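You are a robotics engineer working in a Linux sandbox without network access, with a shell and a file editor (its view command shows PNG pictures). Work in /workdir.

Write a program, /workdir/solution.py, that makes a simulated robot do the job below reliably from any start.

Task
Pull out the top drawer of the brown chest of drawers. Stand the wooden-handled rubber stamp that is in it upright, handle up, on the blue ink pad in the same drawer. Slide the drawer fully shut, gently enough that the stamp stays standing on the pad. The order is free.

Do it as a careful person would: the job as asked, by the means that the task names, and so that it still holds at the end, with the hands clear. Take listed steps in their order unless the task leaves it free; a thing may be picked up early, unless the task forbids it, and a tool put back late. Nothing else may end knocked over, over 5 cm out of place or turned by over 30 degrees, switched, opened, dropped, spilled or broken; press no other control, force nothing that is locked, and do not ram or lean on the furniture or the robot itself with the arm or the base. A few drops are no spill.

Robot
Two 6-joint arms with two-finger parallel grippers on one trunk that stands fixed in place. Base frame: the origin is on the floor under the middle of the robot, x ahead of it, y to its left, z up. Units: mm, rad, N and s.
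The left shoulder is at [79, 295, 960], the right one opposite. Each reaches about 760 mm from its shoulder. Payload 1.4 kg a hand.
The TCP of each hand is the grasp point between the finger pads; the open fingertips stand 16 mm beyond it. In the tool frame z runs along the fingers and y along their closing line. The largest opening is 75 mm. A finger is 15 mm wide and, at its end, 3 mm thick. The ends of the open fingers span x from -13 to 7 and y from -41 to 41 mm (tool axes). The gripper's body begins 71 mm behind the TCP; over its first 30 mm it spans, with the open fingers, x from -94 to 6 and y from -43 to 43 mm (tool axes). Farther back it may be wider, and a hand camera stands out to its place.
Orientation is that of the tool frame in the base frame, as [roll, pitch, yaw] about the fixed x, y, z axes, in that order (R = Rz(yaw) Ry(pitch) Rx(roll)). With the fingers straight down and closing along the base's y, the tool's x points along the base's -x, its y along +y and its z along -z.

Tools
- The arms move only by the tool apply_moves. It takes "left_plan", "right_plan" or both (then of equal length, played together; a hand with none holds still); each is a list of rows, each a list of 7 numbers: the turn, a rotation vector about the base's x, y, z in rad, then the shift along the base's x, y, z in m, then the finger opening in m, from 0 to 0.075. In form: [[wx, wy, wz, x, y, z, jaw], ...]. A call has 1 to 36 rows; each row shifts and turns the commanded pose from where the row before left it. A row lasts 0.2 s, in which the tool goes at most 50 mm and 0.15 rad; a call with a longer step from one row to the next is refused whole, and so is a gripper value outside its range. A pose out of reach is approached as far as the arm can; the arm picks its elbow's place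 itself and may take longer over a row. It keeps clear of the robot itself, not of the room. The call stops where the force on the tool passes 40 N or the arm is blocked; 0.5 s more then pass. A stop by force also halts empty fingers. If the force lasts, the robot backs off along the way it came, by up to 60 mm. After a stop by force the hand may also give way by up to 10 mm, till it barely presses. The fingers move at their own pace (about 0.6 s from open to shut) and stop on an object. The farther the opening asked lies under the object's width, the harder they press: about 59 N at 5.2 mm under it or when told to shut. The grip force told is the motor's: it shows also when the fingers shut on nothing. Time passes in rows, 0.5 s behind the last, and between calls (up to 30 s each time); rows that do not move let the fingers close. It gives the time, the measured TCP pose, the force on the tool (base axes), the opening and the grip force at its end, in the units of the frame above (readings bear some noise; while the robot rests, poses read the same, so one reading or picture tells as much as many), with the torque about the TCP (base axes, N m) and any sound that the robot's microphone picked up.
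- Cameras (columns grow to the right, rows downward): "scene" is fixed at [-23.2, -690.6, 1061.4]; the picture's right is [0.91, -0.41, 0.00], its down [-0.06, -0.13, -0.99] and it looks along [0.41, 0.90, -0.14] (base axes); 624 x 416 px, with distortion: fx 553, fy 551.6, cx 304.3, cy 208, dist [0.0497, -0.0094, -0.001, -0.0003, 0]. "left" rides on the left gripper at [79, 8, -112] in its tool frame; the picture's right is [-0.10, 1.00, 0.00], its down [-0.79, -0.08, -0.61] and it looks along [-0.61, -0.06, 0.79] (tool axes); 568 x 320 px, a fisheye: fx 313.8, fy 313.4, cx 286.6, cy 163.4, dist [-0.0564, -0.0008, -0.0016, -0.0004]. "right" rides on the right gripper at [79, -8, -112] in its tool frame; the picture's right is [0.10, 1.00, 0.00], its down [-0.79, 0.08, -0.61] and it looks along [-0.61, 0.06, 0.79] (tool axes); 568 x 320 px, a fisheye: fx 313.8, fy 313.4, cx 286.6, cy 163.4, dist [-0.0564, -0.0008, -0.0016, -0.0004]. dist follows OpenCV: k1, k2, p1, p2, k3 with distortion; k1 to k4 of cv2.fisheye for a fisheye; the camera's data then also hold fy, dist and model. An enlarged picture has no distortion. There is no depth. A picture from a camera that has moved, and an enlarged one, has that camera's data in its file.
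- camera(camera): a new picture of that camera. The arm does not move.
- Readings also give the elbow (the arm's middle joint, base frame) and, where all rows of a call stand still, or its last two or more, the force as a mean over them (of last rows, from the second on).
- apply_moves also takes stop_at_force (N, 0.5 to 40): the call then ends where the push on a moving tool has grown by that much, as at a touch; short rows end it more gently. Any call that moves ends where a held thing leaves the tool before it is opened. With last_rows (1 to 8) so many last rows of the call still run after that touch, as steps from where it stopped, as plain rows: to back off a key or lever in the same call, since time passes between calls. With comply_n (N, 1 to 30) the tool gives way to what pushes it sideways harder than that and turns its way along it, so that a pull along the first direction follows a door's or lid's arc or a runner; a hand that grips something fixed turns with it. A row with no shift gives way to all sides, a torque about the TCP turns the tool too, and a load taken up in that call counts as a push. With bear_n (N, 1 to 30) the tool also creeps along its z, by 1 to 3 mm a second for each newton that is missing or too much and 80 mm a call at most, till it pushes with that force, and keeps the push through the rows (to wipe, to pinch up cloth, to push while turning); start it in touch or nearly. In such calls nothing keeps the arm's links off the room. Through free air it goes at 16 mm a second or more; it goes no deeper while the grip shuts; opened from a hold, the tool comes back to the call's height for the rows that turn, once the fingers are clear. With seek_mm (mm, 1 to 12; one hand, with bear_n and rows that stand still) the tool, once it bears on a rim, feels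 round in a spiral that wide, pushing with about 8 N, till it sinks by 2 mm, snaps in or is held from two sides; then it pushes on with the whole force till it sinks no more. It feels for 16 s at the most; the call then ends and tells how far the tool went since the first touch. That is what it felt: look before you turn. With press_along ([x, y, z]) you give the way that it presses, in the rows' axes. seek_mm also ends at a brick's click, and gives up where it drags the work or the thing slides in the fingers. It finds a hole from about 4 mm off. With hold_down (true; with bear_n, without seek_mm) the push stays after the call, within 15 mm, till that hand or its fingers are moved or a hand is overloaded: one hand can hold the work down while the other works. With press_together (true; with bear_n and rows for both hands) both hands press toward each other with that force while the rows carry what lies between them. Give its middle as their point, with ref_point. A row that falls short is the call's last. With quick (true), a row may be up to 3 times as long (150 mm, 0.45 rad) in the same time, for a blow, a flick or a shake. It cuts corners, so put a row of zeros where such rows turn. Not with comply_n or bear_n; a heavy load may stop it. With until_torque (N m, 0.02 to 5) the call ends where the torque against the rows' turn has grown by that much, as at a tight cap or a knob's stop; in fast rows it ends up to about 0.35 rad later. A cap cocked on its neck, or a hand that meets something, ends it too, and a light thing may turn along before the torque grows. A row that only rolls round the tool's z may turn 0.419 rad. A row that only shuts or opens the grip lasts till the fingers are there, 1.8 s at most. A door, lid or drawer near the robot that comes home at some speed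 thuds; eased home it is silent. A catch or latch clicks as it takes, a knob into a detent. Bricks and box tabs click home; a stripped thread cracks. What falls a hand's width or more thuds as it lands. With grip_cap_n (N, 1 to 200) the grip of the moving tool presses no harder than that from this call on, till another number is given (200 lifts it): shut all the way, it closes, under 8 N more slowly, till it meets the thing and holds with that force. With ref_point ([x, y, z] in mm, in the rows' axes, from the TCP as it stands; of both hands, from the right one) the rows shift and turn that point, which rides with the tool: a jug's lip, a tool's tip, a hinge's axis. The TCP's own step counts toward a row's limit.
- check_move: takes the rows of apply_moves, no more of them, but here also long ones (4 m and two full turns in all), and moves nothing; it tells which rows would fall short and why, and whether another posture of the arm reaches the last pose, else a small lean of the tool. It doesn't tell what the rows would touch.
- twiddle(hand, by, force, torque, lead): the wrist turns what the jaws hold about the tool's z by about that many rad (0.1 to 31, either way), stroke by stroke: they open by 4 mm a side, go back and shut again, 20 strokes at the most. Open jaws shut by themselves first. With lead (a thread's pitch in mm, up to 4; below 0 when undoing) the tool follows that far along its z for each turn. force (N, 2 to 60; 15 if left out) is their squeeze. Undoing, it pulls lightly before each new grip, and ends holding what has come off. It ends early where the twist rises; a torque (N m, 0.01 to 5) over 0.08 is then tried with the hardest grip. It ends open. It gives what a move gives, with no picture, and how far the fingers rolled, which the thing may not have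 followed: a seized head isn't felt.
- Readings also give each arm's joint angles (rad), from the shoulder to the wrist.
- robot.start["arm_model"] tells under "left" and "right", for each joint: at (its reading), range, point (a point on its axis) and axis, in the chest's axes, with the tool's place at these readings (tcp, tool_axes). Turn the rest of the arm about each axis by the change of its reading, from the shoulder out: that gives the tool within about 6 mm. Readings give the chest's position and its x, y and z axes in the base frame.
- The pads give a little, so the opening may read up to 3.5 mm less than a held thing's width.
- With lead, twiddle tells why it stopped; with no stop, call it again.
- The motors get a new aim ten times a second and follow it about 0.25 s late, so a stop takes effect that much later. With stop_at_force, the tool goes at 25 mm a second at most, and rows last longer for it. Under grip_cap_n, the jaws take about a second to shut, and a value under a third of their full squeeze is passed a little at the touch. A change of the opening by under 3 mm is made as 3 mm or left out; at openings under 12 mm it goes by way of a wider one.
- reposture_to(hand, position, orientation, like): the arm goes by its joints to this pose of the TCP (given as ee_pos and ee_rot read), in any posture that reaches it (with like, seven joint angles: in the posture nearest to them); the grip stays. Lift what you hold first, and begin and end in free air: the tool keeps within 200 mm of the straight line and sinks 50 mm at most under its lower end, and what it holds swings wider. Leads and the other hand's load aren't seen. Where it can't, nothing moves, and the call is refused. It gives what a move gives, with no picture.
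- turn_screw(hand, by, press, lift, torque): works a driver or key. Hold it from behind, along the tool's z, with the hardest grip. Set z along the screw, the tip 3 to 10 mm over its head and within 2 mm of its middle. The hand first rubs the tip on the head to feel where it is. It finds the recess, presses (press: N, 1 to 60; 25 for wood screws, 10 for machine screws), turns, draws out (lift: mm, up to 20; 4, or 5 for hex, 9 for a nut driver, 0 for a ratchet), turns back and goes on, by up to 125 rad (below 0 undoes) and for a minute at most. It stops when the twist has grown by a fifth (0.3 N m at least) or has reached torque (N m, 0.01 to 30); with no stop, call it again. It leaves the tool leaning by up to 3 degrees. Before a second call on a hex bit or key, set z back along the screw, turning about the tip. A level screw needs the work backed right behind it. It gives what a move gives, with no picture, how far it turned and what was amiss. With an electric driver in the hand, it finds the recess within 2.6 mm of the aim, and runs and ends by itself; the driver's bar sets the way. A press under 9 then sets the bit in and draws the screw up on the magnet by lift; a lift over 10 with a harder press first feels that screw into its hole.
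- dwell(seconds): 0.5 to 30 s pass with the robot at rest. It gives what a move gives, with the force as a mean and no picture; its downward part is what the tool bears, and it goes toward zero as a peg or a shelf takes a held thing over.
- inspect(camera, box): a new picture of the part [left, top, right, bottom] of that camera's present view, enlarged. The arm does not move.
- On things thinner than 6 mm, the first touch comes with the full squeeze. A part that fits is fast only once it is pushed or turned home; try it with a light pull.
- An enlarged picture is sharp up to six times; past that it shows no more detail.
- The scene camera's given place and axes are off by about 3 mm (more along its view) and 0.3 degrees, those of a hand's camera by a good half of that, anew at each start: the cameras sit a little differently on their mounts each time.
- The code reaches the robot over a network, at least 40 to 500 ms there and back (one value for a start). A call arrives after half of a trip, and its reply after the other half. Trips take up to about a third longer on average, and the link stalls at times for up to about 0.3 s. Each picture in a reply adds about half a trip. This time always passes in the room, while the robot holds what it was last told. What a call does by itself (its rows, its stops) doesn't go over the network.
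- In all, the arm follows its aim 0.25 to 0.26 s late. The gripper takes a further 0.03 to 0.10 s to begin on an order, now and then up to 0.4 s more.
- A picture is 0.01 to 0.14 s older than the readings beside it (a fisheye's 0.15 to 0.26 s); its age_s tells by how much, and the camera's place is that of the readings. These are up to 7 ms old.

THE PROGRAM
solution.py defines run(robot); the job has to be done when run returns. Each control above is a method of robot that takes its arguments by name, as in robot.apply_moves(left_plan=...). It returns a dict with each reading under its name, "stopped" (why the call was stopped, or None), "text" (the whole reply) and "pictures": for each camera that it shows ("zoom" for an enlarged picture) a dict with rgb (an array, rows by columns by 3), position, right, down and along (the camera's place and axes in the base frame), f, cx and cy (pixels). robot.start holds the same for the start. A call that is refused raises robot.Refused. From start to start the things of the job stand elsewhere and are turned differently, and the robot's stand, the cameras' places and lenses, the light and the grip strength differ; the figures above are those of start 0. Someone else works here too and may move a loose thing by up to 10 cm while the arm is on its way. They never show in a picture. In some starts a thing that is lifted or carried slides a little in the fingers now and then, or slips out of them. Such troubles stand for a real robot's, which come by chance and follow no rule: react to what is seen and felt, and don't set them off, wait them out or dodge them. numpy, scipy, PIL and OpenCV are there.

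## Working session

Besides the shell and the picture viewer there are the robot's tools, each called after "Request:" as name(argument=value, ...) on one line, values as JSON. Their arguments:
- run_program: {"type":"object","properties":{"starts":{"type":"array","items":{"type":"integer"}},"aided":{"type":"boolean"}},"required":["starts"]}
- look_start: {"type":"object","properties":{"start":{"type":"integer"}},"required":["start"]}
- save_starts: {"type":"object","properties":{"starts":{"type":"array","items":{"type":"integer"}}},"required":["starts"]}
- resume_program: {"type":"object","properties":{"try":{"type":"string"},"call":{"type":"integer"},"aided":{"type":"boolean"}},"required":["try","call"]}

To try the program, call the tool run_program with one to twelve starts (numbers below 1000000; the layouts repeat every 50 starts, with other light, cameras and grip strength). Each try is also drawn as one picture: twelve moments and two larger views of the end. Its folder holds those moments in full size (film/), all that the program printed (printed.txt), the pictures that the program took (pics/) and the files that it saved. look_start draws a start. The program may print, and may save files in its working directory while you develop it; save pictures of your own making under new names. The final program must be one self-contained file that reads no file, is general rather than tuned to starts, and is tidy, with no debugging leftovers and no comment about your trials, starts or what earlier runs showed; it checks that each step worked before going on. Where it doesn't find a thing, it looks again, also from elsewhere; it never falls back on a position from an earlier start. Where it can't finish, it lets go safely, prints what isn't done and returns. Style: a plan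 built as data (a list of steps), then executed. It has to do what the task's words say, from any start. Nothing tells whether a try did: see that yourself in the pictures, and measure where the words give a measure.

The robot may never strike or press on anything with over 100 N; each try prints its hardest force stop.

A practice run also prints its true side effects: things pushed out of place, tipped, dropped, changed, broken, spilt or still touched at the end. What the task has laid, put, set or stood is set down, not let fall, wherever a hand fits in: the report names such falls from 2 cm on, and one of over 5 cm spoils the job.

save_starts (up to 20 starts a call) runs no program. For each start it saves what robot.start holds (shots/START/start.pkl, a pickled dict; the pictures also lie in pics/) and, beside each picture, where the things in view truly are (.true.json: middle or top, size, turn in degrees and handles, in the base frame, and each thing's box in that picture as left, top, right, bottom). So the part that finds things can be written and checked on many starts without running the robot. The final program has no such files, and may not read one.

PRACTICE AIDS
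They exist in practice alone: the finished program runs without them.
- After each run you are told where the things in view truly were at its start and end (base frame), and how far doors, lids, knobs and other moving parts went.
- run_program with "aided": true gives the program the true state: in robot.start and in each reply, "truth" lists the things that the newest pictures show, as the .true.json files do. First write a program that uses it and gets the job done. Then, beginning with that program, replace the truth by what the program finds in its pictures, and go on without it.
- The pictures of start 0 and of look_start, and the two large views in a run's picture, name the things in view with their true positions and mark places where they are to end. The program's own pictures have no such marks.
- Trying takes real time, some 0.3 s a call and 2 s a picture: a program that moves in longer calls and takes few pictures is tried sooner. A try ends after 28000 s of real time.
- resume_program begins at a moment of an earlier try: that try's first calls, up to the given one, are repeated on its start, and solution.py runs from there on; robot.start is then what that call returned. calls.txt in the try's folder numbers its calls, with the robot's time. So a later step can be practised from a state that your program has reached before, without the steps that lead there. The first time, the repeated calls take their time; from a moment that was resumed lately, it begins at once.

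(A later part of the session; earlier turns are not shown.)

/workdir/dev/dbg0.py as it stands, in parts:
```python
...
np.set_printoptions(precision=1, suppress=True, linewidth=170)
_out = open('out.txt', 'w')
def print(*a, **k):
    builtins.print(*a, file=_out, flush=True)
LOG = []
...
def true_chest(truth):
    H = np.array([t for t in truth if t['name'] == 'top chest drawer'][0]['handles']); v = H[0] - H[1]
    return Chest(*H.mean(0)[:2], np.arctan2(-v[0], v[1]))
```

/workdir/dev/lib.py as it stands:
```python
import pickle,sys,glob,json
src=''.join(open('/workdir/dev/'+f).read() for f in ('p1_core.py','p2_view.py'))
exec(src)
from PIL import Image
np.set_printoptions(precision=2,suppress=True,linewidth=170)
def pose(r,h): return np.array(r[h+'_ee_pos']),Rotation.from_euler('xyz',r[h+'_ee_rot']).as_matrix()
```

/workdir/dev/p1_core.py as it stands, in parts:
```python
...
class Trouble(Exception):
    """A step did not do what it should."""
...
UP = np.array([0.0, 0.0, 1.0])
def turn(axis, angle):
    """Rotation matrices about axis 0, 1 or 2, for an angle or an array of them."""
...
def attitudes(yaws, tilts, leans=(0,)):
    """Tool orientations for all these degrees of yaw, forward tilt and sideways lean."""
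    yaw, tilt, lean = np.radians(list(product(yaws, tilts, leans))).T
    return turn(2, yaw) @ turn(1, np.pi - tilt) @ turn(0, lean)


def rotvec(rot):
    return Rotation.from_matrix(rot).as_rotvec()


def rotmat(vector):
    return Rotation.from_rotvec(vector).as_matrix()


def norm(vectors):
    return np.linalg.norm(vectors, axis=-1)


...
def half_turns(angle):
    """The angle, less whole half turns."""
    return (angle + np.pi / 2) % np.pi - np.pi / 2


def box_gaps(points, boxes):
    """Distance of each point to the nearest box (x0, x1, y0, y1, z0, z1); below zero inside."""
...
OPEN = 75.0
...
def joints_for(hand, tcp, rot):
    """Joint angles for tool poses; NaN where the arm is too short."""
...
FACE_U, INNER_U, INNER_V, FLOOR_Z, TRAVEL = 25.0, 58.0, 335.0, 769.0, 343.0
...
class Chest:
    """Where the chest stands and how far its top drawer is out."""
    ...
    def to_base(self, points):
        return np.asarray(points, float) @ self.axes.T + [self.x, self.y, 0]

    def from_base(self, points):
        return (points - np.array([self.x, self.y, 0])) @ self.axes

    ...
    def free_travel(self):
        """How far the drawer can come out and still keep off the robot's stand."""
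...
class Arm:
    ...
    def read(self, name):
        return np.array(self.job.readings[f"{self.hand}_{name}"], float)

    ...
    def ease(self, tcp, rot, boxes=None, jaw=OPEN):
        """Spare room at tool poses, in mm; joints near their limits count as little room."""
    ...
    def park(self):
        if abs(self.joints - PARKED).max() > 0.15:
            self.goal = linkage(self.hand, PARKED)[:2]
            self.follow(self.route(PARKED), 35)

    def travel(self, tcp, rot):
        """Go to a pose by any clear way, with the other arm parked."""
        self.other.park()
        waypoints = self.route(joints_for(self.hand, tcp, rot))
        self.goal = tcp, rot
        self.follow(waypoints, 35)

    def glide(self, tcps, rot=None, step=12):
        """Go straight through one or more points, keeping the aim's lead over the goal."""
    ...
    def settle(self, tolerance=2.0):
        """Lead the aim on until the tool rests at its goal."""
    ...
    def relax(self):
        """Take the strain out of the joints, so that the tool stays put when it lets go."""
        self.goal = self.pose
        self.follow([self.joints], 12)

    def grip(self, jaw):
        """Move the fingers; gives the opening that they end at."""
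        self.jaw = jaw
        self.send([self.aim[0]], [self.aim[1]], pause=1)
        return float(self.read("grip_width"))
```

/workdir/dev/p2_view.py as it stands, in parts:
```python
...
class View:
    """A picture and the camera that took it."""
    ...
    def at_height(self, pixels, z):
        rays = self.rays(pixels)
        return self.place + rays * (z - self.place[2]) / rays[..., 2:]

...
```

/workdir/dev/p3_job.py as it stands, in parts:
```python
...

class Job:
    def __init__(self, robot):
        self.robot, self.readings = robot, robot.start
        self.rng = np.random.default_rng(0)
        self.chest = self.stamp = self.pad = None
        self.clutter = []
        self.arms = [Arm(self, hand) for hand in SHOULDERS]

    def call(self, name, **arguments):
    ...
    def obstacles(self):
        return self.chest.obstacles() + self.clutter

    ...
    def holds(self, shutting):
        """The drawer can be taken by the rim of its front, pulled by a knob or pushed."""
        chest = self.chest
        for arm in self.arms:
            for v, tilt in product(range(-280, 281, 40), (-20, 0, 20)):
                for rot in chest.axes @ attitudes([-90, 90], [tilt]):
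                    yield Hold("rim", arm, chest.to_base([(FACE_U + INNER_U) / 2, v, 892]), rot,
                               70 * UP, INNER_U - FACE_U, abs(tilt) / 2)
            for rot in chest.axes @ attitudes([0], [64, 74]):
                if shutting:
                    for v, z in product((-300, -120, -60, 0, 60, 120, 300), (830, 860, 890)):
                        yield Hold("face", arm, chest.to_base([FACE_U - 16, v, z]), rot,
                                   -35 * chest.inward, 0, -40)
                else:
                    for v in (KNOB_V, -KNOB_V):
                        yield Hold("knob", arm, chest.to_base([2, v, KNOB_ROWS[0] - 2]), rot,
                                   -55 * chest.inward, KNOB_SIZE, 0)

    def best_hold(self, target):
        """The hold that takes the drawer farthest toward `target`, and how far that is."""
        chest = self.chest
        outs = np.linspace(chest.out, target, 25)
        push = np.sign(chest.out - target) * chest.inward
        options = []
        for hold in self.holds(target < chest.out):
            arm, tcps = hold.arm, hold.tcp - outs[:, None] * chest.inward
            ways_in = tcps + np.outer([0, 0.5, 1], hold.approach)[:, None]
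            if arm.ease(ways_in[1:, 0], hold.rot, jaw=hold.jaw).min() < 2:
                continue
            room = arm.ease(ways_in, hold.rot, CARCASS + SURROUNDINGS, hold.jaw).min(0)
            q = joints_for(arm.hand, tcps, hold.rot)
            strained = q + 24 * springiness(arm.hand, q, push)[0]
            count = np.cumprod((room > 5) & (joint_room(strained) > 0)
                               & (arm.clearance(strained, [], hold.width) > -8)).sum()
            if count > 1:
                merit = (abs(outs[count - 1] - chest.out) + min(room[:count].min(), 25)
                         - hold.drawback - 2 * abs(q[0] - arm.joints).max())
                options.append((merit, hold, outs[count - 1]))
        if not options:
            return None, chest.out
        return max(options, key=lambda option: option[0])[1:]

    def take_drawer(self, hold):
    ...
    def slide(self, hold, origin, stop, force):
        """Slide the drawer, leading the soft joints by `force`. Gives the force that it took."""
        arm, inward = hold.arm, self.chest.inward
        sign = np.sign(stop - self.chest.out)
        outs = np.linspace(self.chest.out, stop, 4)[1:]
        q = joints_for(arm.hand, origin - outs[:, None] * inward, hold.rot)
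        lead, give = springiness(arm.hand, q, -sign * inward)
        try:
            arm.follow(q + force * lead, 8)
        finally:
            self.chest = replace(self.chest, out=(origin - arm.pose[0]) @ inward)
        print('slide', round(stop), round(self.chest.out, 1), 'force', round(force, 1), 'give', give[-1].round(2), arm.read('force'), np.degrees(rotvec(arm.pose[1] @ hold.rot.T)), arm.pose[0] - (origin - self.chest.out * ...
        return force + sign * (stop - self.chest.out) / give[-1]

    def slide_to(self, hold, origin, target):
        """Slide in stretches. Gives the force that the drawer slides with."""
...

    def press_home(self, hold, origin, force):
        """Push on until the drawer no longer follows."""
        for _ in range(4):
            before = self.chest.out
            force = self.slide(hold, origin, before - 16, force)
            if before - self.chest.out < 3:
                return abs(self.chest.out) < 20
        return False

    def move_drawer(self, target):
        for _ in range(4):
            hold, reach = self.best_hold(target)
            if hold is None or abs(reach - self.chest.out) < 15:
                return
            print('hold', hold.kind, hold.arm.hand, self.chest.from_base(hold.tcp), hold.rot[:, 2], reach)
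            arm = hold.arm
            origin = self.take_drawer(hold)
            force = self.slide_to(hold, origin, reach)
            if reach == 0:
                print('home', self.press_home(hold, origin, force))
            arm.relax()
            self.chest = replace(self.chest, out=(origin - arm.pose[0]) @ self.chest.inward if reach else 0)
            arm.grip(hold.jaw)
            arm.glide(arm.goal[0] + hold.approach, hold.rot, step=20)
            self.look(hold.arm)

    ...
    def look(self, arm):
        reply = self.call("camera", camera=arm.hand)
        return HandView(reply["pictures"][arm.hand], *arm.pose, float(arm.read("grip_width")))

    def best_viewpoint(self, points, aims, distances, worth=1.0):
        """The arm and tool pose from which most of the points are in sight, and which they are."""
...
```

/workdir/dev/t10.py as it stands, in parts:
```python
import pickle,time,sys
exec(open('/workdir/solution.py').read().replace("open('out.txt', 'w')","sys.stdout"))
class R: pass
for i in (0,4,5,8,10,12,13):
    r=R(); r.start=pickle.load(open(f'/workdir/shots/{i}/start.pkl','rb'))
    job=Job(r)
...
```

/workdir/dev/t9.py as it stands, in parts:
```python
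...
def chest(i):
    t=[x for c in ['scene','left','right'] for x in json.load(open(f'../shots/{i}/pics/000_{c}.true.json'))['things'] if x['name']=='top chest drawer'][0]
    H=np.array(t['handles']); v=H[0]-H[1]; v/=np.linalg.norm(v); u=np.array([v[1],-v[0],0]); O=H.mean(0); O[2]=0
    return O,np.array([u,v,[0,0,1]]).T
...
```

```bash
cd /workdir/dev; python3 - <<'E'
s=open('p3_job.py').read()
s=s.replace("product(range(-280, 281, 40), (-20, 0, 20))","product(range(-280, 281, 40), (0, 20))")
s=s.replace("if arm.ease(ways_in[1:, 0], hold.rot, jaw=hold.jaw).min() < 2:","if arm.ease(ways_in[:, 0], hold.rot, jaw=hold.jaw).min() < (2 if hold.width else -4):")
a=s.index("    def press_home("); b=s.index("    def move_drawer(")
s=s[:a]+'''    def press_home(self, hold, origin, force):
        """Push harder by small steps until the drawer no longer follows."""
        stalls = 0
        while stalls < 2 and self.chest.out > -25:
            before = self.chest.out
            force = self.slide(hold, origin, before, force + 3.5)
            stalls = stalls + 1 if before - self.chest.out < 2.5 else 0
        return abs(self.chest.out) < 20

'''+s[b:]
s=s.replace("force = self.slide_to(hold, origin, reach)","force = self.slide_to(hold, origin, max(reach, 14))")
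s=s.replace('''        sign = np.sign(stop - self.chest.out)
        outs = np.linspace(self.chest.out, stop, 4)[1:]''','''        sign = 1 if stop > self.chest.out else -1
        outs = np.linspace(self.chest.out, stop, 4)[1:]''')
s=s.replace('''        return max(options, key=lambda option: option[0])[1:]
''','''        return max(options, key=lambda option: option[0])[1:]
''')
s+='''
    # ------------------------------------------------------------ the stamp

    def goals(self):
        """Where the stamp may be taken next, as (drawback, head's place, turn on the way)."""
        stamp, pad = self.stamp, self.pad
        for askew, flip in product((0, -0.15, 0.15), (0, np.pi)):
            yield (40 * abs(askew), pad.place + HEAD_Z * UP,
                   turn(2, pad.yaw + askew + flip) @ stamp.rot.T)

    def grasp_room(self, arm, head, rots, lift):
        """Spare room for taking or leaving the stamp's head with each tool orientation."""
        tcps = head - rots @ HEAD_IN_TOOL
        room = arm.ease(tcps, rots, jaw=GRASP_JAW)
        for shift in (lift * UP, -BACK_OFF * rots[..., 2]):
            ok = room > 0
            room[ok] = np.minimum(room, 30)[ok].clip(None, arm.ease((tcps + shift)[ok], rots[ok], jaw=GRASP_JAW))
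        return room

    def best_transfer(self):
        stamp, options = self.stamp, []
        rots = attitudes(range(0, 360, 10), range(-20, 61, 10))
        for arm in self.arms:
            room = self.grasp_room(arm, stamp.place, rots, CARRY_Z - stamp.place[2])
            starts, room = rots[room > 0], room[room > 0]
            effort = abs(joints_for(arm.hand, stamp.place, starts) - arm.joints).max(-1)
            slant = np.degrees(np.arccos(-starts[:, 2, 2]))
            for drawback, head, spin in self.goals():
                both = np.minimum(room, self.grasp_room(arm, head, spin @ starts, CARRY_Z - head[2]))
                merit = both - drawback - 3 * effort - 0.2 * slant - 2 * norm(rotvec(spin))
                options += [(merit[i], both[i], arm, starts[i], head, spin) for i in np.flatnonzero(both > 0)]
        for merit, room, arm, rot, head, spin in sorted(options, key=lambda option: -option[0])[:150]:
            way = self.carry_way(arm, stamp.place, rot, head, spin, 0.7 * min(room, 15))
            if way is not None:
                print('transfer', arm.hand, 'merit', round(merit), 'room', round(room), 'z', rot[:, 2], 'x', rot[:, 0], 'spin', np.degrees(rotvec(spin)))
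                return arm, rot, head, spin, way
        raise Trouble("no hand can take the stamp")

    def carry_way(self, arm, start, rot, end, spin, need):
        """Corners of a low way for the stamp's head that keeps the arm and the stamp clear."""
        start, end = np.r_[start[:2], CARRY_Z], np.r_[end[:2], CARRY_Z]
        for detour in (0, -50, 50, -100, 100):
            corners = np.array([start, (start + end) / 2 + detour * self.chest.inward, end])
            heads = np.vstack([np.linspace(a, b, 10, endpoint=False) for a, b in zip(corners, corners[1:])])
            rots = rotmat(np.linspace(0, 1, len(heads))[:, None] * rotvec(spin)) @ rot
            gaps = box_gaps(self.chest.from_base(heads), self.obstacles())
            if (gaps.min() > min(45, gaps[0] - 1, gaps[-1] - 1)
                    and arm.ease(heads - rots @ HEAD_IN_TOOL, rots, jaw=HEAD_SIZE).min() > need):
                return corners
        return None
'''
s=s.replace('''class Job:''','''HEAD_Z, HEAD_SIZE = 66.0, 29.0
FELT_Z = FLOOR_Z + 13.5
CARRY_Z = FLOOR_Z + HEAD_Z + 30
HEAD_IN_TOOL = np.array([-3.0, 0, 0])
GRASP_JAW, BACK_OFF = 66.0, 55.0


@dataclass(frozen=True)
class Thing:
    """The pose of the stamp's head or of the pad's felt; x runs along the long side."""
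    place: np.ndarray
    rot: np.ndarray

    @property
    def yaw(self):
        return np.arctan2(self.rot[1, 0], self.rot[0, 0])


class Job:''')
open('p3_job.py','w').write(s)
E
python3 - <<'E'
import pickle,glob,numpy as np,re
# which side of the hinge is the felt on?
import sys; sys.path.insert(0,'/workdir/dev')
exec(open('/workdir/dev/lib.py').read())
for f in sorted(glob.glob('/workdir/runs/013_*/log.pkl')):
    for t,r,_ in pickle.load(open(f,'rb')):
        if 'zoom' in r.get('pictures',{}):
            p=[t for t in r['truth'] if t['name']=='ink pad']
            v=View(r['pictures']['zoom']); rgb=v.rgb.astype(float); m=(rgb[...,2]+5)/(rgb[...,0]+5)>1.5
            if p and m.sum()>9000:
                y,x=np.nonzero(m); c=v.at_height(np.c_[x,y].astype(float),782.5); c=np.median(c,0)-p[0]['centre']
                print(f,(c@turn(2,np.radians(p[0]['yaw']))))
E
grep -h "THING" /workdir/runs/00[578]*/{out,printed}.txt 2>/dev/null | head -3
```

```text
/workdir/runs/013_start1/log.pkl [  4.87 -30.74   5.5 ]
/workdir/runs/013_start1/log.pkl [  1.1 -31.    5.5]
/workdir/runs/013_start13/log.pkl [-45.23 -25.94   5.5 ]
/workdir/runs/013_start13/log.pkl [-52.52 -26.75   5.5 ]
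/workdir/runs/013_start8/log.pkl [-14.46 -54.64   5.5 ]
/workdir/runs/013_start8/log.pkl [ -6.57 -31.69   5.5 ]
THING size stamp u,v 206 -39 z [769.0, 847.0] [62.0, 30.0, 78.0] yaw 158 tilt 0
THING ink pad u,v 252 190 z [769.0, 785.0] [110.0, 144.0, 16.0] yaw 75 tilt 0
THING tape measure u,v 268 -250 z [769.0, 836.0] [72.0, 32.0, 67.0] yaw -70 tilt 1
```

```bash
cd /workdir/dev; cat > x3.py <<'E'
def learn(job):
    for t in LOG[-1][1]['truth']:
        c = np.array(t['centre'])
        if t['name'] == 'size stamp':
            job.stamp = Thing(np.r_[c[:2], t['foot_top_z'][0] + HEAD_Z], turn(2, np.radians(t['yaw'])))
            if t['tilt'] > 3: print('TILT', t)
        if t['name'] == 'ink pad':
            R = turn(2, np.radians(t['yaw'])); job.pad = Thing(np.r_[c[:2], FELT_Z] + R @ [0, -36, 0], R)
        if t['name'] == 'tape measure':
            u, v, _ = job.chest.from_base(c); job.clutter = [(u - 38, u + 38, v - 38, v + 38, FLOOR_Z, 838)]
def run(robot):
    job = Job(robot)
    try:
        job.chest = true_chest(robot.start['truth'])
        job.move_drawer(job.chest.free_travel())
        c = job.chest
        cells = c.to_base([(u - c.out, v, 790) for u in range(80, int(c.out) + 70, 35) for v in range(-315, 316, 35)])
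        worth = np.ones(len(cells))
        for k in range(4):
            arm, tcp, rot, shown = job.best_viewpoint(cells, cells[::7], (300, 380), worth)
            print('view', arm.hand, c.from_base(tcp), rot[:, 2], (shown * worth).mean())
            arm.jaw = OPEN; arm.travel(tcp, rot); job.look(arm); worth = worth * np.where(shown, 0.1, 1)
            learn(job)
            if job.stamp and job.pad and k: break
        print('LAYOUT', c, c.from_base(job.stamp.place), np.degrees(job.stamp.yaw), c.from_base(job.pad.place), np.degrees(job.pad.yaw), job.clutter)
        for k in range(3):
            arm, rot, head, spin, way = job.best_transfer()
            was = job.stamp.place
            arm.jaw = GRASP_JAW
            arm.travel(job.stamp.place - rot @ HEAD_IN_TOOL - BACK_OFF * rot[:, 2], rot); arm.settle()
            job.look(arm); learn(job)
            if norm(was - job.stamp.place) < 5: break
            print('MOVED', was, job.stamp.place)
        arm.glide(job.stamp.place - rot @ HEAD_IN_TOOL, step=8); arm.settle()
        job.look(arm); learn(job)
        print('width', arm.grip(0))
        arm.glide(way[0] - rot @ HEAD_IN_TOOL, step=6)
        job.look(arm)
        R2 = spin @ rot
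        arm.glide(way[1:] - R2 @ HEAD_IN_TOOL, R2, step=12); arm.settle()
        job.look(arm); print([t for t in LOG[-1][1]['truth'] if t['name'] == 'size stamp'])
        arm.glide(head - R2 @ HEAD_IN_TOOL - 3 * UP, step=4)
        job.look(arm); print([t for t in LOG[-1][1]['truth'] if t['name'] == 'size stamp'])
        arm.relax(); arm.grip(GRASP_JAW)
        arm.glide(arm.goal[0] - BACK_OFF * R2[:, 2], step=10)
        job.look(arm); learn(job)
        print('RESULT', (job.stamp.place - job.pad.place) @ job.pad.rot, np.degrees(half_turns(job.stamp.yaw - job.pad.yaw)))
    except Exception:
        print(traceback.format_exc())
    try:
        job.move_drawer(0)
        for a in job.arms: a.park()
    except Exception:
        print(traceback.format_exc())
    finally:
        pickle.dump(LOG, open('log.pkl', 'wb'))
E
cat p1_core.py p2_view.py p3_job.py dbg0.py x3.py > ../solution.py
cat > t13.py <<'E'
import pickle,time,sys
exec(open('/workdir/solution.py').read().replace("open('out.txt', 'w')","sys.stdout"))
LAY={0:((585,0,0),(103,-146,-48),(212,28,-155)),1:((635,-50,0),(89,137,-162),(257,216,136)),2:((635,0,0),(136,10,-175),(188,178,-28)),3:((585,-50,0),(251,99,52),(257,230,-11)),4:((590,-590,-45),(175,18,-73),(344,187,-175)),5:((591,-96,-45),(353,-80,-80),(276,117,143)),6:((585,-100,0),(148,-183,84),(131,168,13)),7:((585,0,0),(107,-55,102),(200,169,-70)),8:((535,-50,0),(166,14,-133),(229,163,68)),9:((635,0,0),(161,68,115),(170,249,163)),10:((585,-100,0),(261,-91,-105),(122,30,-174)),11:((585,-50,0),(168,57,105),(204,196,-19)),12:((635,0,0),(121,80,169),(151,212,1)),13:((535,-100,0),(206,-39,158),(253,190,75)),14:((535,0,0),(233,-170,-54),(204,62,154)),16:((535,0,0),(113,82,42),(234,200,-92)),18:((590,-95,-45),(266,-83,154),(303,103,43))}
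class R: pass
for i,(c,s,p) in LAY.items():
    r=R(); r.start=pickle.load(open(f'/workdir/shots/{i}/start.pkl','rb'))
    job=Job(r); ch=Chest(c[0],c[1],np.radians(c[2])); job.chest=ch=replace(ch,out=ch.free_travel()-8)
    job.stamp=Thing(ch.to_base([s[0]-ch.out,s[1],835]),turn(2,np.radians(s[2]+c[2])))
    Rp=turn(2,np.radians(p[2]+c[2])); job.pad=Thing(ch.to_base([p[0]-ch.out,p[1],FELT_Z])+Rp@[0,-36,0],Rp)
    t=time.time(); print(i,ch.from_base(job.stamp.place),ch.from_base(job.pad.place))
    try: job.best_transfer()
    except Trouble as e: print('   ',e)
print(time.time()-t)
E
python3 t13.py
```

```text
0 [-223. -146.  835.] [-129.2   60.6  782.5]
transfer right merit 2 room 10 z [-0.2 -0.1 -1. ] x [-0.9 -0.5  0.2] spin [  -0.   -0. -107.]
1 [-237.  137.  835.] [-44.  241.9 782.5]
    no hand can take the stamp
2 [-190.   10.  835.] [-154.9  146.2  782.5]
transfer left merit 16 room 22 z [ 0.  0. -1.] x [-0.3 -0.9 -0. ] spin [  0.   0. -33.]
3 [-75.  99. 835.] [-75.9 194.7 782.5]
transfer left merit 11 room 30 z [ 0.4 -0.7 -0.6] x [-0.3  0.6 -0.8] spin [  0.   0. 117.]
4 [-151.   18.  835.] [ 14.9 222.9 782.5]
    no hand can take the stamp
5 [133. -80. 835.] [ 77.7 145.8 782.5]
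    no hand can take the stamp
6 [-178. -183.  835.] [-186.9  132.9  782.5]
transfer right merit 22 room 29 z [-0.2 -0.1 -1. ] x [-0.9 -0.3  0.2] spin [  0.   0. -71.]
7 [-219.  -55.  835.] [-159.8  156.7  782.5]
transfer left merit 8 room 15 z [-0.1 -0.1 -1. ] x [-0.8 -0.6  0.2] spin [0. 0. 8.]
8 [-160.   14.  835.] [-63.6 149.5 782.5]
transfer left merit 15 room 25 z [-0.1 -0.1 -1. ] x [-0.8 -0.6  0.2] spin [  -0.   -0. -159.]
9 [-165.   68.  835.] [-145.5  283.4  782.5]
transfer left merit 19 room 28 z [ 0.  0. -1.] x [-0.6 -0.8 -0. ] spin [  -0.   -0. -132.]
10 [-65. -91. 835.] [-207.8   65.8  782.5]
transfer right merit 5 room 13 z [-0.  0. -1.] x [ 0.3 -0.9 -0. ] spin [  0.   0. -69.]
11 [-158.   57.  835.] [-133.7  162.   782.5]
transfer left merit 23 room 30 z [-0.  -0.2 -1. ] x [ 0.   1.  -0.2] spin [ 0.  0. 56.]
12 [-205.   80.  835.] [-174.4  176.   782.5]
transfer left merit 17 room 22 z [-0.1 -0.1 -1. ] x [-0.8 -0.6  0.2] spin [ 0.  0. 12.]
13 [-120.  -39.  835.] [-38.2 180.7 782.5]
transfer left merit 1 room 21 z [ 0.3 -0.8 -0.5] x [-0.2  0.5 -0.9] spin [ 0.  0. 97.]
14 [ -93. -170.  835.] [-106.2   94.4  782.5]
transfer right merit 20 room 27 z [ 0.3  0.  -0.9] x [-0.9  0.  -0.3] spin [ 0.  0. 28.]
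16 [-213.   82.  835.] [-128.   201.3  782.5]
transfer left merit 18 room 30 z [-0.3 -0.1 -0.9] x [-0.9 -0.3  0.3] spin [  -0.   -0. -134.]
18 [ 48. -83. 835.] [109.6  76.7 782.5]
    no hand can take the stamp
0.04167795181274414
```

Request:
run_program(starts=[0,2,3,6,7,8,9,10,13,14], aided=true)

```text
start 0: the program ran to its end; ended at 186 s after 92 calls; force stops 1, the hardest at 40 N; side effects: chest drawer4 is still touched; picture: runs/014_start0/film.png
truly, at the start (base frame, mm): top chest drawer middle [755.0, 0.0, 810.0], slid to 0.0 (shut 0.0, open 343.0); heel strap middle [650.0, 190.0, 1015.0], turned to 0.0 degrees (shut 0.0, open 150.0); heel strap middle [650.0, 280.0, 1015.0], turned to 0.0 degrees (shut 0.0, open 150.0); left finished sandal middle [701.0, 191.0, 991.0], turned 0.0 degrees; right finished sandal middle [701.0, 279.0, 991.0], turned 0.0 degrees
truly, at the end (base frame, mm): top chest drawer middle [755.0, 0.0, 810.0], slid to -0.0 (shut 0.0, open 343.0); size stamp middle [786.0, 66.0, 822.0], turned -155.0 degrees; ink pad middle [798.0, 28.0, 777.0], turned -155.0 degrees; left finished sandal middle [701.0, 191.0, 991.0], turned 0.0 degrees; heel strap middle [650.0, 190.0, 1015.0], turned to 0.0 degrees (shut 0.0, open 150.0); right finished sandal middle [701.0, 279.0, 991.0], turned 0.0 degrees; index card middle [720.0, -80.0, 951.0], turned -90.0 degrees; heel strap middle [650.0, 280.0, 1015.0], turned to 0.0 degrees (shut 0.0, open 150.0); second chest drawer middle [754.0, 0.0, 604.0], slid to 0.0 (shut 0.0, open 343.0); sandal box middle [900.0, 250.0, 991.0], turned 180.0 degrees; box lid middle [900.0, 250.0, 1022.0], turned 180.0 degrees
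truly, parts that move: top chest drawer slides from 0 (shut) to 343 (open) mm: 0 at the start, 0 to 322.6 on the way, -0 at the end; heel strap turns from 0 (shut) to 150 (open) degrees: 0 at the start, 0 to 0 on the way, 0 at the end; heel strap turns from 0 (shut) to 150 (open) degrees: 0 at the start, 0 to 0 on the way, 0 at the end; second chest drawer slides from 0 (shut) to 343 (open) mm: 0 at the start, 0 to 0 on the way, 0 at the end; kitchen scale tare button slides from 0 (shut) to 2 (open) mm: -0 at the start, -0 to -0 on the way, -0 at the end

start 2: the program ran to its end; ended at 171 s after 94 calls; force stops 1, the hardest at 40 N; side effects: chest drawer4 is still touched; picture: runs/014_start2/film.png
truly, at the start (base frame, mm): top chest drawer middle [805.0, 0.0, 810.0], slid to 0.0 (shut 0.0, open 343.0); heel strap middle [700.0, 280.0, 1015.0], turned to 0.0 degrees (shut 0.0, open 150.0); heel strap middle [700.0, 190.0, 1015.0], turned to 0.0 degrees (shut 0.0, open 150.0)
truly, at the end (base frame, mm): top chest drawer middle [805.0, 0.0, 810.0], slid to -0.0 (shut 0.0, open 343.0); size stamp middle [811.0, 145.0, 822.0], turned 153.0 degrees; ink pad middle [824.0, 178.0, 777.0], turned -28.0 degrees; index card middle [770.0, -80.0, 951.0], turned -90.0 degrees; left finished sandal middle [751.0, 191.0, 991.0], turned 0.0 degrees; heel strap middle [700.0, 190.0, 1015.0], turned to 0.0 degrees (shut 0.0, open 150.0); second chest drawer middle [804.0, 0.0, 604.0], slid to 0.0 (shut 0.0, open 343.0); tape measure middle [779.0, -219.0, 803.0], turned -70.0 degrees; right finished sandal middle [751.0, 279.0, 991.0], turned 0.0 degrees; heel strap middle [700.0, 280.0, 1015.0], turned to 0.0 degrees (shut 0.0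, open 150.0); marker pen middle [730.0, -270.0, 959.0], turned -80.0 degrees; sandal box middle [950.0, 250.0, 991.0], turned 180.0 degrees; box lid middle [950.0, 250.0, 1022.0], turned 180.0 degrees
truly, parts that move: top chest drawer slides from 0 (shut) to 343 (open) mm: 0 at the start, 0 to 315.8 on the way, -0 at the end; heel strap turns from 0 (shut) to 150 (open) degrees: 0 at the start, 0 to 0 on the way, 0 at the end; heel strap turns from 0 (shut) to 150 (open) degrees: 0 at the start, 0 to 0 on the way, 0 at the end; kitchen scale tare button slides from 0 (shut) to 2 (open) mm: -0 at the start, -0 to -0 on the way, -0 at the end; second chest drawer slides from 0 (shut) to 343 (open) mm: 0 at the start, 0 to 0 on the way, 0 at the end; heel strap turns from 0 (shut) to 150 (open) degrees: 0 at the start, 0 to 0 on the way, 0 at the end

start 3: the program ran to its end; ended at 177 s after 89 calls; force stops 0; side effects: stamp tipped; size stamp was let fall 3 cm into its place; picture: runs/014_start3/film.png
truly, at the start (base frame, mm): top chest drawer middle [755.0, -50.0, 810.0], slid to 0.0 (shut 0.0, open 343.0); heel strap middle [650.0, 230.0, 1015.0], turned to 0.0 degrees (shut 0.0, open 150.0); heel strap middle [650.0, 140.0, 1015.0], turned to 0.0 degrees (shut 0.0, open 150.0); right finished sandal middle [701.0, 229.0, 991.0], turned 0.0 degrees; left finished sandal middle [701.0, 141.0, 991.0], turned 0.0 degrees
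truly, at the end (base frame, mm): top chest drawer middle [755.0, -50.0, 810.0], slid to -0.0 (shut 0.0, open 343.0); size stamp middle [862.0, 220.0, 794.0], turned 164.0 degrees; ink pad middle [838.0, 189.0, 777.0], turned -10.0 degrees; heel strap middle [650.0, 230.0, 1015.0], turned to 0.0 degrees (shut 0.0, open 150.0)
truly, parts that move: top chest drawer slides from 0 (shut) to 343 (open) mm: 0 at the start, 0 to 315.2 on the way, -0 at the end; heel strap turns from 0 (shut) to 150 (open) degrees: 0 at the start, 0 to 0 on the way, 0 at the end; heel strap turns from 0 (shut) to 150 (open) degrees: 0 at the start, 0 to 0 on the way, 0 at the end; second chest drawer slides from 0 (shut) to 343 (open) mm: 0 at the start, 0 to 0 on the way, 0 at the end; heel strap turns from 0 (shut) to 150 (open) degrees: 0 at the start, 0 to 0 on the way, 0 at the end

start 6: the program ran to its end; ended at 158 s after 86 calls; force stops 0; side effects: none; picture: runs/014_start6/film.png
truly, at the start (base frame, mm): top chest drawer middle [755.0, -100.0, 810.0], slid to 0.0 (shut 0.0, open 343.0); heel strap middle [650.0, 90.0, 1015.0], turned to 0.0 degrees (shut 0.0, open 150.0); heel strap middle [650.0, 180.0, 1015.0], turned to 0.0 degrees (shut 0.0, open 150.0); left finished sandal middle [701.0, 91.0, 991.0], turned 0.0 degrees; right finished sandal middle [701.0, 179.0, 991.0], turned 0.0 degrees; index card middle [720.0, -180.0, 951.0], turned -90.0 degrees
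truly, at the end (base frame, mm): top chest drawer middle [755.0, -100.0, 810.0], slid to -0.0 (shut 0.0, open 343.0); heel strap middle [650.0, 180.0, 1015.0], turned to 0.0 degrees (shut 0.0, open 150.0)
truly, parts that move: top chest drawer slides from 0 (shut) to 343 (open) mm: 0 at the start, 0 to 321 on the way, -0 at the end; heel strap turns from 0 (shut) to 150 (open) degrees: 0 at the start, 0 to 0 on the way, 0 at the end; heel strap turns from 0 (shut) to 150 (open) degrees: 0 at the start, 0 to 0 on the way, 0 at the end; second chest drawer slides from 0 (shut) to 343 (open) mm: 0 at the start, 0 to 0 on the way, 0 at the end; heel strap turns from 0 (shut) to 150 (open) degrees: 0 at the start, 0 to 0 on the way, 0 at the end; kitchen scale tare button slides from 0 (shut) to 2 (open) mm: -0 at the start, -0 to -0 on the way, -0 at the end

start 7: the program ran to its end; ended at 193 s after 90 calls; force stops 1, the hardest at 40 N; side effects: chest drawer4 is still touched; picture: runs/014_start7/film.png
truly, at the start (base frame, mm): top chest drawer middle [755.0, 0.0, 810.0], slid to 0.0 (shut 0.0, open 343.0); heel strap middle [650.0, 280.0, 1015.0], turned to 0.0 degrees (shut 0.0, open 150.0); heel strap middle [650.0, 190.0, 1015.0], turned to 0.0 degrees (shut 0.0, open 150.0); right finished sandal middle [701.0, 279.0, 991.0], turned 0.0 degrees; left finished sandal middle [701.0, 191.0, 991.0], turned 0.0 degrees
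truly, at the end (base frame, mm): top chest drawer middle [755.0, 0.0, 810.0], slid to -0.0 (shut 0.0, open 343.0); size stamp middle [750.0, 150.0, 822.0], turned 110.0 degrees; ink pad middle [785.0, 169.0, 777.0], turned -70.0 degrees; left finished sandal middle [701.0, 191.0, 991.0], turned 0.0 degrees; heel strap middle [650.0, 190.0, 1015.0], turned to 0.0 degrees (shut 0.0, open 150.0); right finished sandal middle [701.0, 279.0, 991.0], turned 0.0 degrees; heel strap middle [650.0, 280.0, 1015.0], turned to 0.0 degrees (shut 0.0, open 150.0); second chest drawer middle [754.0, 0.0, 604.0], slid to 0.0 (shut 0.0, open 343.0); sandal box middle [900.0, 250.0, 991.0], turned 180.0 degrees; box lid middle [900.0, 250.0, 1022.0], turned 180.0 degrees
truly, parts that move: top chest drawer slides from 0 (shut) to 343 (open) mm: 0 at the start, 0 to 319.3 on the way, -0 at the end; heel strap turns from 0 (shut) to 150 (open) degrees: 0 at the start, 0 to 0 on the way, 0 at the end; heel strap turns from 0 (shut) to 150 (open) degrees: 0 at the start, 0 to 0 on the way, 0 at the end; second chest drawer slides from 0 (shut) to 343 (open) mm: 0 at the start, 0 to 0 on the way, 0 at the end; heel strap turns from 0 (shut) to 150 (open) degrees: 0 at the start, 0 to 0 on the way, 0 at the end

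start 8: the program ran to its end; ended at 167 s after 85 calls; force stops 0; side effects: none; picture: runs/014_start8/film.png
truly, at the start (base frame, mm): top chest drawer middle [705.0, -50.0, 810.0], slid to 0.0 (shut 0.0, open 343.0); heel strap middle [600.0, 140.0, 1015.0], turned to 0.0 degrees (shut 0.0, open 150.0); heel strap middle [600.0, 230.0, 1015.0], turned to 0.0 degrees (shut 0.0, open 150.0); left finished sandal middle [650.0, 141.0, 991.0], turned 0.0 degrees; right finished sandal middle [650.0, 229.0, 991.0], turned 0.0 degrees; index card middle [670.0, -130.0, 951.0], turned -90.0 degrees
truly, at the end (base frame, mm): top chest drawer middle [705.0, -50.0, 810.0], slid to -0.0 (shut 0.0, open 343.0); size stamp middle [806.0, 94.0, 822.0], turned 67.0 degrees; ink pad middle [765.0, 113.0, 777.0], turned 68.0 degrees; heel strap middle [600.0, 230.0, 1015.0], turned to 0.0 degrees (shut 0.0, open 150.0); heel strap middle [600.0, 140.0, 1015.0], turned to 0.0 degrees (shut 0.0, open 150.0); marker pen middle [630.0, -320.0, 959.0], turned -80.0 degrees; right finished sandal middle [650.0, 229.0, 991.0], turned 0.0 degrees
truly, parts that move: top chest drawer slides from 0 (shut) to 343 (open) mm: 0 at the start, 0 to 326 on the way, -0 at the end; heel strap turns from 0 (shut) to 150 (open) degrees: 0 at the start, 0 to 0 on the way, 0 at the end; heel strap turns from 0 (shut) to 150 (open) degrees: 0 at the start, 0 to 0 on the way, 0 at the end; second chest drawer slides from 0 (shut) to 343 (open) mm: 0 at the start, 0 to 0 on the way, 0 at the end; kitchen scale tare button slides from 0 (shut) to 2 (open) mm: -0 at the start, -0 to -0 on the way, -0 at the end

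start 9: the program ran to its end; ended at 185 s after 97 calls; force stops 0; side effects: none; picture: runs/014_start9/film.png
truly, at the start (base frame, mm): top chest drawer middle [805.0, 0.0, 810.0], slid to 0.0 (shut 0.0, open 343.0); heel strap middle [700.0, 280.0, 1015.0], turned to 0.0 degrees (shut 0.0, open 150.0); heel strap middle [700.0, 190.0, 1015.0], turned to 0.0 degrees (shut 0.0, open 150.0)
truly, at the end (base frame, mm): top chest drawer middle [805.0, 0.0, 810.0], slid to -0.0 (shut 0.0, open 343.0); size stamp middle [824.0, 281.0, 822.0], turned -18.0 degrees; ink pad middle [806.0, 249.0, 777.0], turned 163.0 degrees
truly, parts that move: top chest drawer slides from 0 (shut) to 343 (open) mm: 0 at the start, 0 to 318.6 on the way, -0 at the end; heel strap turns from 0 (shut) to 150 (open) degrees: 0 at the start, 0 to 0 on the way, 0 at the end; heel strap turns from 0 (shut) to 150 (open) degrees: 0 at the start, 0 to 0 on the way, 0 at the end; kitchen scale tare button slides from 0 (shut) to 2 (open) mm: -0 at the start, -0 to -0 on the way, -0 at the end; second chest drawer slides from 0 (shut) to 343 (open) mm: 0 at the start, 0 to 0 on the way, 0 at the end; heel strap turns from 0 (shut) to 150 (open) degrees: 0 at the start, 0 to 0 on the way, 0 at the end

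start 10: the program ran to its end; ended at 167 s after 78 calls; force stops 1, the hardest at 40 N; side effects: chest drawer4 is still touched; picture: runs/014_start10/film.png
truly, at the start (base frame, mm): top chest drawer middle [755.0, -100.0, 810.0], slid to 0.0 (shut 0.0, open 343.0); heel strap middle [650.0, 90.0, 1015.0], turned to 0.0 degrees (shut 0.0, open 150.0); heel strap middle [650.0, 180.0, 1015.0], turned to 0.0 degrees (shut 0.0, open 150.0); left finished sandal middle [701.0, 91.0, 991.0], turned 0.0 degrees; right finished sandal middle [701.0, 179.0, 991.0], turned 0.0 degrees; index card middle [720.0, -180.0, 951.0], turned -90.0 degrees; marker pen middle [680.0, -370.0, 959.0], turned -80.0 degrees
truly, at the end (base frame, mm): top chest drawer middle [755.0, -100.0, 810.0], slid to -0.0 (shut 0.0, open 343.0); size stamp middle [715.0, -44.0, 822.0], turned -174.0 degrees; ink pad middle [707.0, -70.0, 777.0], turned -174.0 degrees; index card middle [720.0, -180.0, 951.0], turned -90.0 degrees; left finished sandal middle [701.0, 91.0, 991.0], turned 0.0 degrees; heel strap middle [650.0, 90.0, 1015.0], turned to 0.0 degrees (shut 0.0, open 150.0); second chest drawer middle [754.0, -100.0, 604.0], slid to 0.0 (shut 0.0, open 343.0); marker pen middle [680.0, -370.0, 959.0], turned -80.0 degrees; tape measure middle [769.0, -350.0, 803.0], turned -70.0 degrees; right finished sandal middle [701.0, 179.0, 991.0], turned 0.0 degrees; heel strap middle [650.0, 180.0, 1015.0], turned to 0.0 degrees (shut 0.0, open 150.0); kitchen scale middle [870.0, -380.0, 959.0], turned -90.0 degrees; sandal box middle [900.0, 150.0, 991.0], turned 180.0 degrees; box lid middle [900.0, 150.0, 1022.0], turned 180.0 degrees
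truly, parts that move: top chest drawer slides from 0 (shut) to 343 (open) mm: 0 at the start, 0 to 325.2 on the way, -0 at the end; heel strap turns from 0 (shut) to 150 (open) degrees: 0 at the start, 0 to 0 on the way, 0 at the end; heel strap turns from 0 (shut) to 150 (open) degrees: 0 at the start, 0 to 0 on the way, 0 at the end; second chest drawer slides from 0 (shut) to 343 (open) mm: 0 at the start, 0 to 0 on the way, 0 at the end; heel strap turns from 0 (shut) to 150 (open) degrees: 0 at the start, 0 to 0 on the way, 0 at the end; kitchen scale tare button slides from 0 (shut) to 2 (open) mm: -0 at the start, -0 to -0 on the way, -0 at the end

start 13: the program ran to its end; ended at 159 s after 82 calls; force stops 0; side effects: none; picture: runs/014_start13/film.png
truly, at the start (base frame, mm): top chest drawer middle [705.0, -100.0, 810.0], slid to 0.0 (shut 0.0, open 343.0); heel strap middle [600.0, 180.0, 1015.0], turned to 0.0 degrees (shut 0.0, open 150.0); heel strap middle [600.0, 90.0, 1015.0], turned to 0.0 degrees (shut 0.0, open 150.0); right finished sandal middle [651.0, 179.0, 991.0], turned 0.0 degrees; left finished sandal middle [651.0, 91.0, 991.0], turned 0.0 degrees; index card middle [670.0, -180.0, 951.0], turned -90.0 degrees
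truly, at the end (base frame, mm): top chest drawer middle [705.0, -100.0, 810.0], slid to -0.0 (shut 0.0, open 343.0); heel strap middle [600.0, 180.0, 1015.0], turned to 0.0 degrees (shut 0.0, open 150.0); marker pen middle [630.0, -370.0, 959.0], turned -80.0 degrees; heel strap middle [600.0, 90.0, 1015.0], turned to 0.0 degrees (shut 0.0, open 150.0)
truly, parts that move: top chest drawer slides from 0 (shut) to 343 (open) mm: 0 at the start, 0 to 323.4 on the way, -0 at the end; heel strap turns from 0 (shut) to 150 (open) degrees: 0 at the start, 0 to 0 on the way, 0 at the end; heel strap turns from 0 (shut) to 150 (open) degrees: 0 at the start, 0 to 0 on the way, 0 at the end; second chest drawer slides from 0 (shut) to 343 (open) mm: 0 at the start, 0 to 0 on the way, 0 at the end; kitchen scale tare button slides from 0 (shut) to 2 (open) mm: -0 at the start, -0 to -0 on the way, -0 at the end

start 14: the program ran to its end; ended at 180 s after 95 calls; force stops 0; side effects: none; picture: runs/014_start14/film.png
truly, at the start (base frame, mm): top chest drawer middle [705.0, 0.0, 810.0], slid to 0.0 (shut 0.0, open 343.0); heel strap middle [600.0, 190.0, 1015.0], turned to 0.0 degrees (shut 0.0, open 150.0); heel strap middle [600.0, 280.0, 1015.0], turned to 0.0 degrees (shut 0.0, open 150.0); left finished sandal middle [651.0, 191.0, 991.0], turned 0.0 degrees; right finished sandal middle [651.0, 279.0, 991.0], turned 0.0 degrees; index card middle [670.0, -80.0, 951.0], turned -90.0 degrees; marker pen middle [630.0, -270.0, 959.0], turned -80.0 degrees
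truly, at the end (base frame, mm): top chest drawer middle [705.0, 0.0, 810.0], slid to -0.0 (shut 0.0, open 343.0); size stamp middle [759.0, 85.0, 822.0], turned -27.0 degrees; ink pad middle [739.0, 62.0, 777.0], turned 154.0 degrees; heel strap middle [600.0, 280.0, 1015.0], turned to 0.0 degrees (shut 0.0, open 150.0); heel strap middle [600.0, 190.0, 1015.0], turned to 0.0 degrees (shut 0.0, open 150.0); marker pen middle [630.0, -270.0, 959.0], turned -80.0 degrees; right finished sandal middle [651.0, 279.0, 991.0], turned 0.0 degrees
truly, parts that move: top chest drawer slides from 0 (shut) to 343 (open) mm: 0 at the start, 0 to 319.6 on the way, -0 at the end; heel strap turns from 0 (shut) to 150 (open) degrees: 0 at the start, 0 to 0 on the way, 0 at the end; heel strap turns from 0 (shut) to 150 (open) degrees: 0 at the start, 0 to 0 on the way, 0 at the end; kitchen scale tare button slides from 0 (shut) to 2 (open) mm: -0 at the start, -0 to -0 on the way, -0 at the end; second chest drawer slides from 0 (shut) to 343 (open) mm: 0 at the start, 0 to 0 on the way, 0 at the end
```

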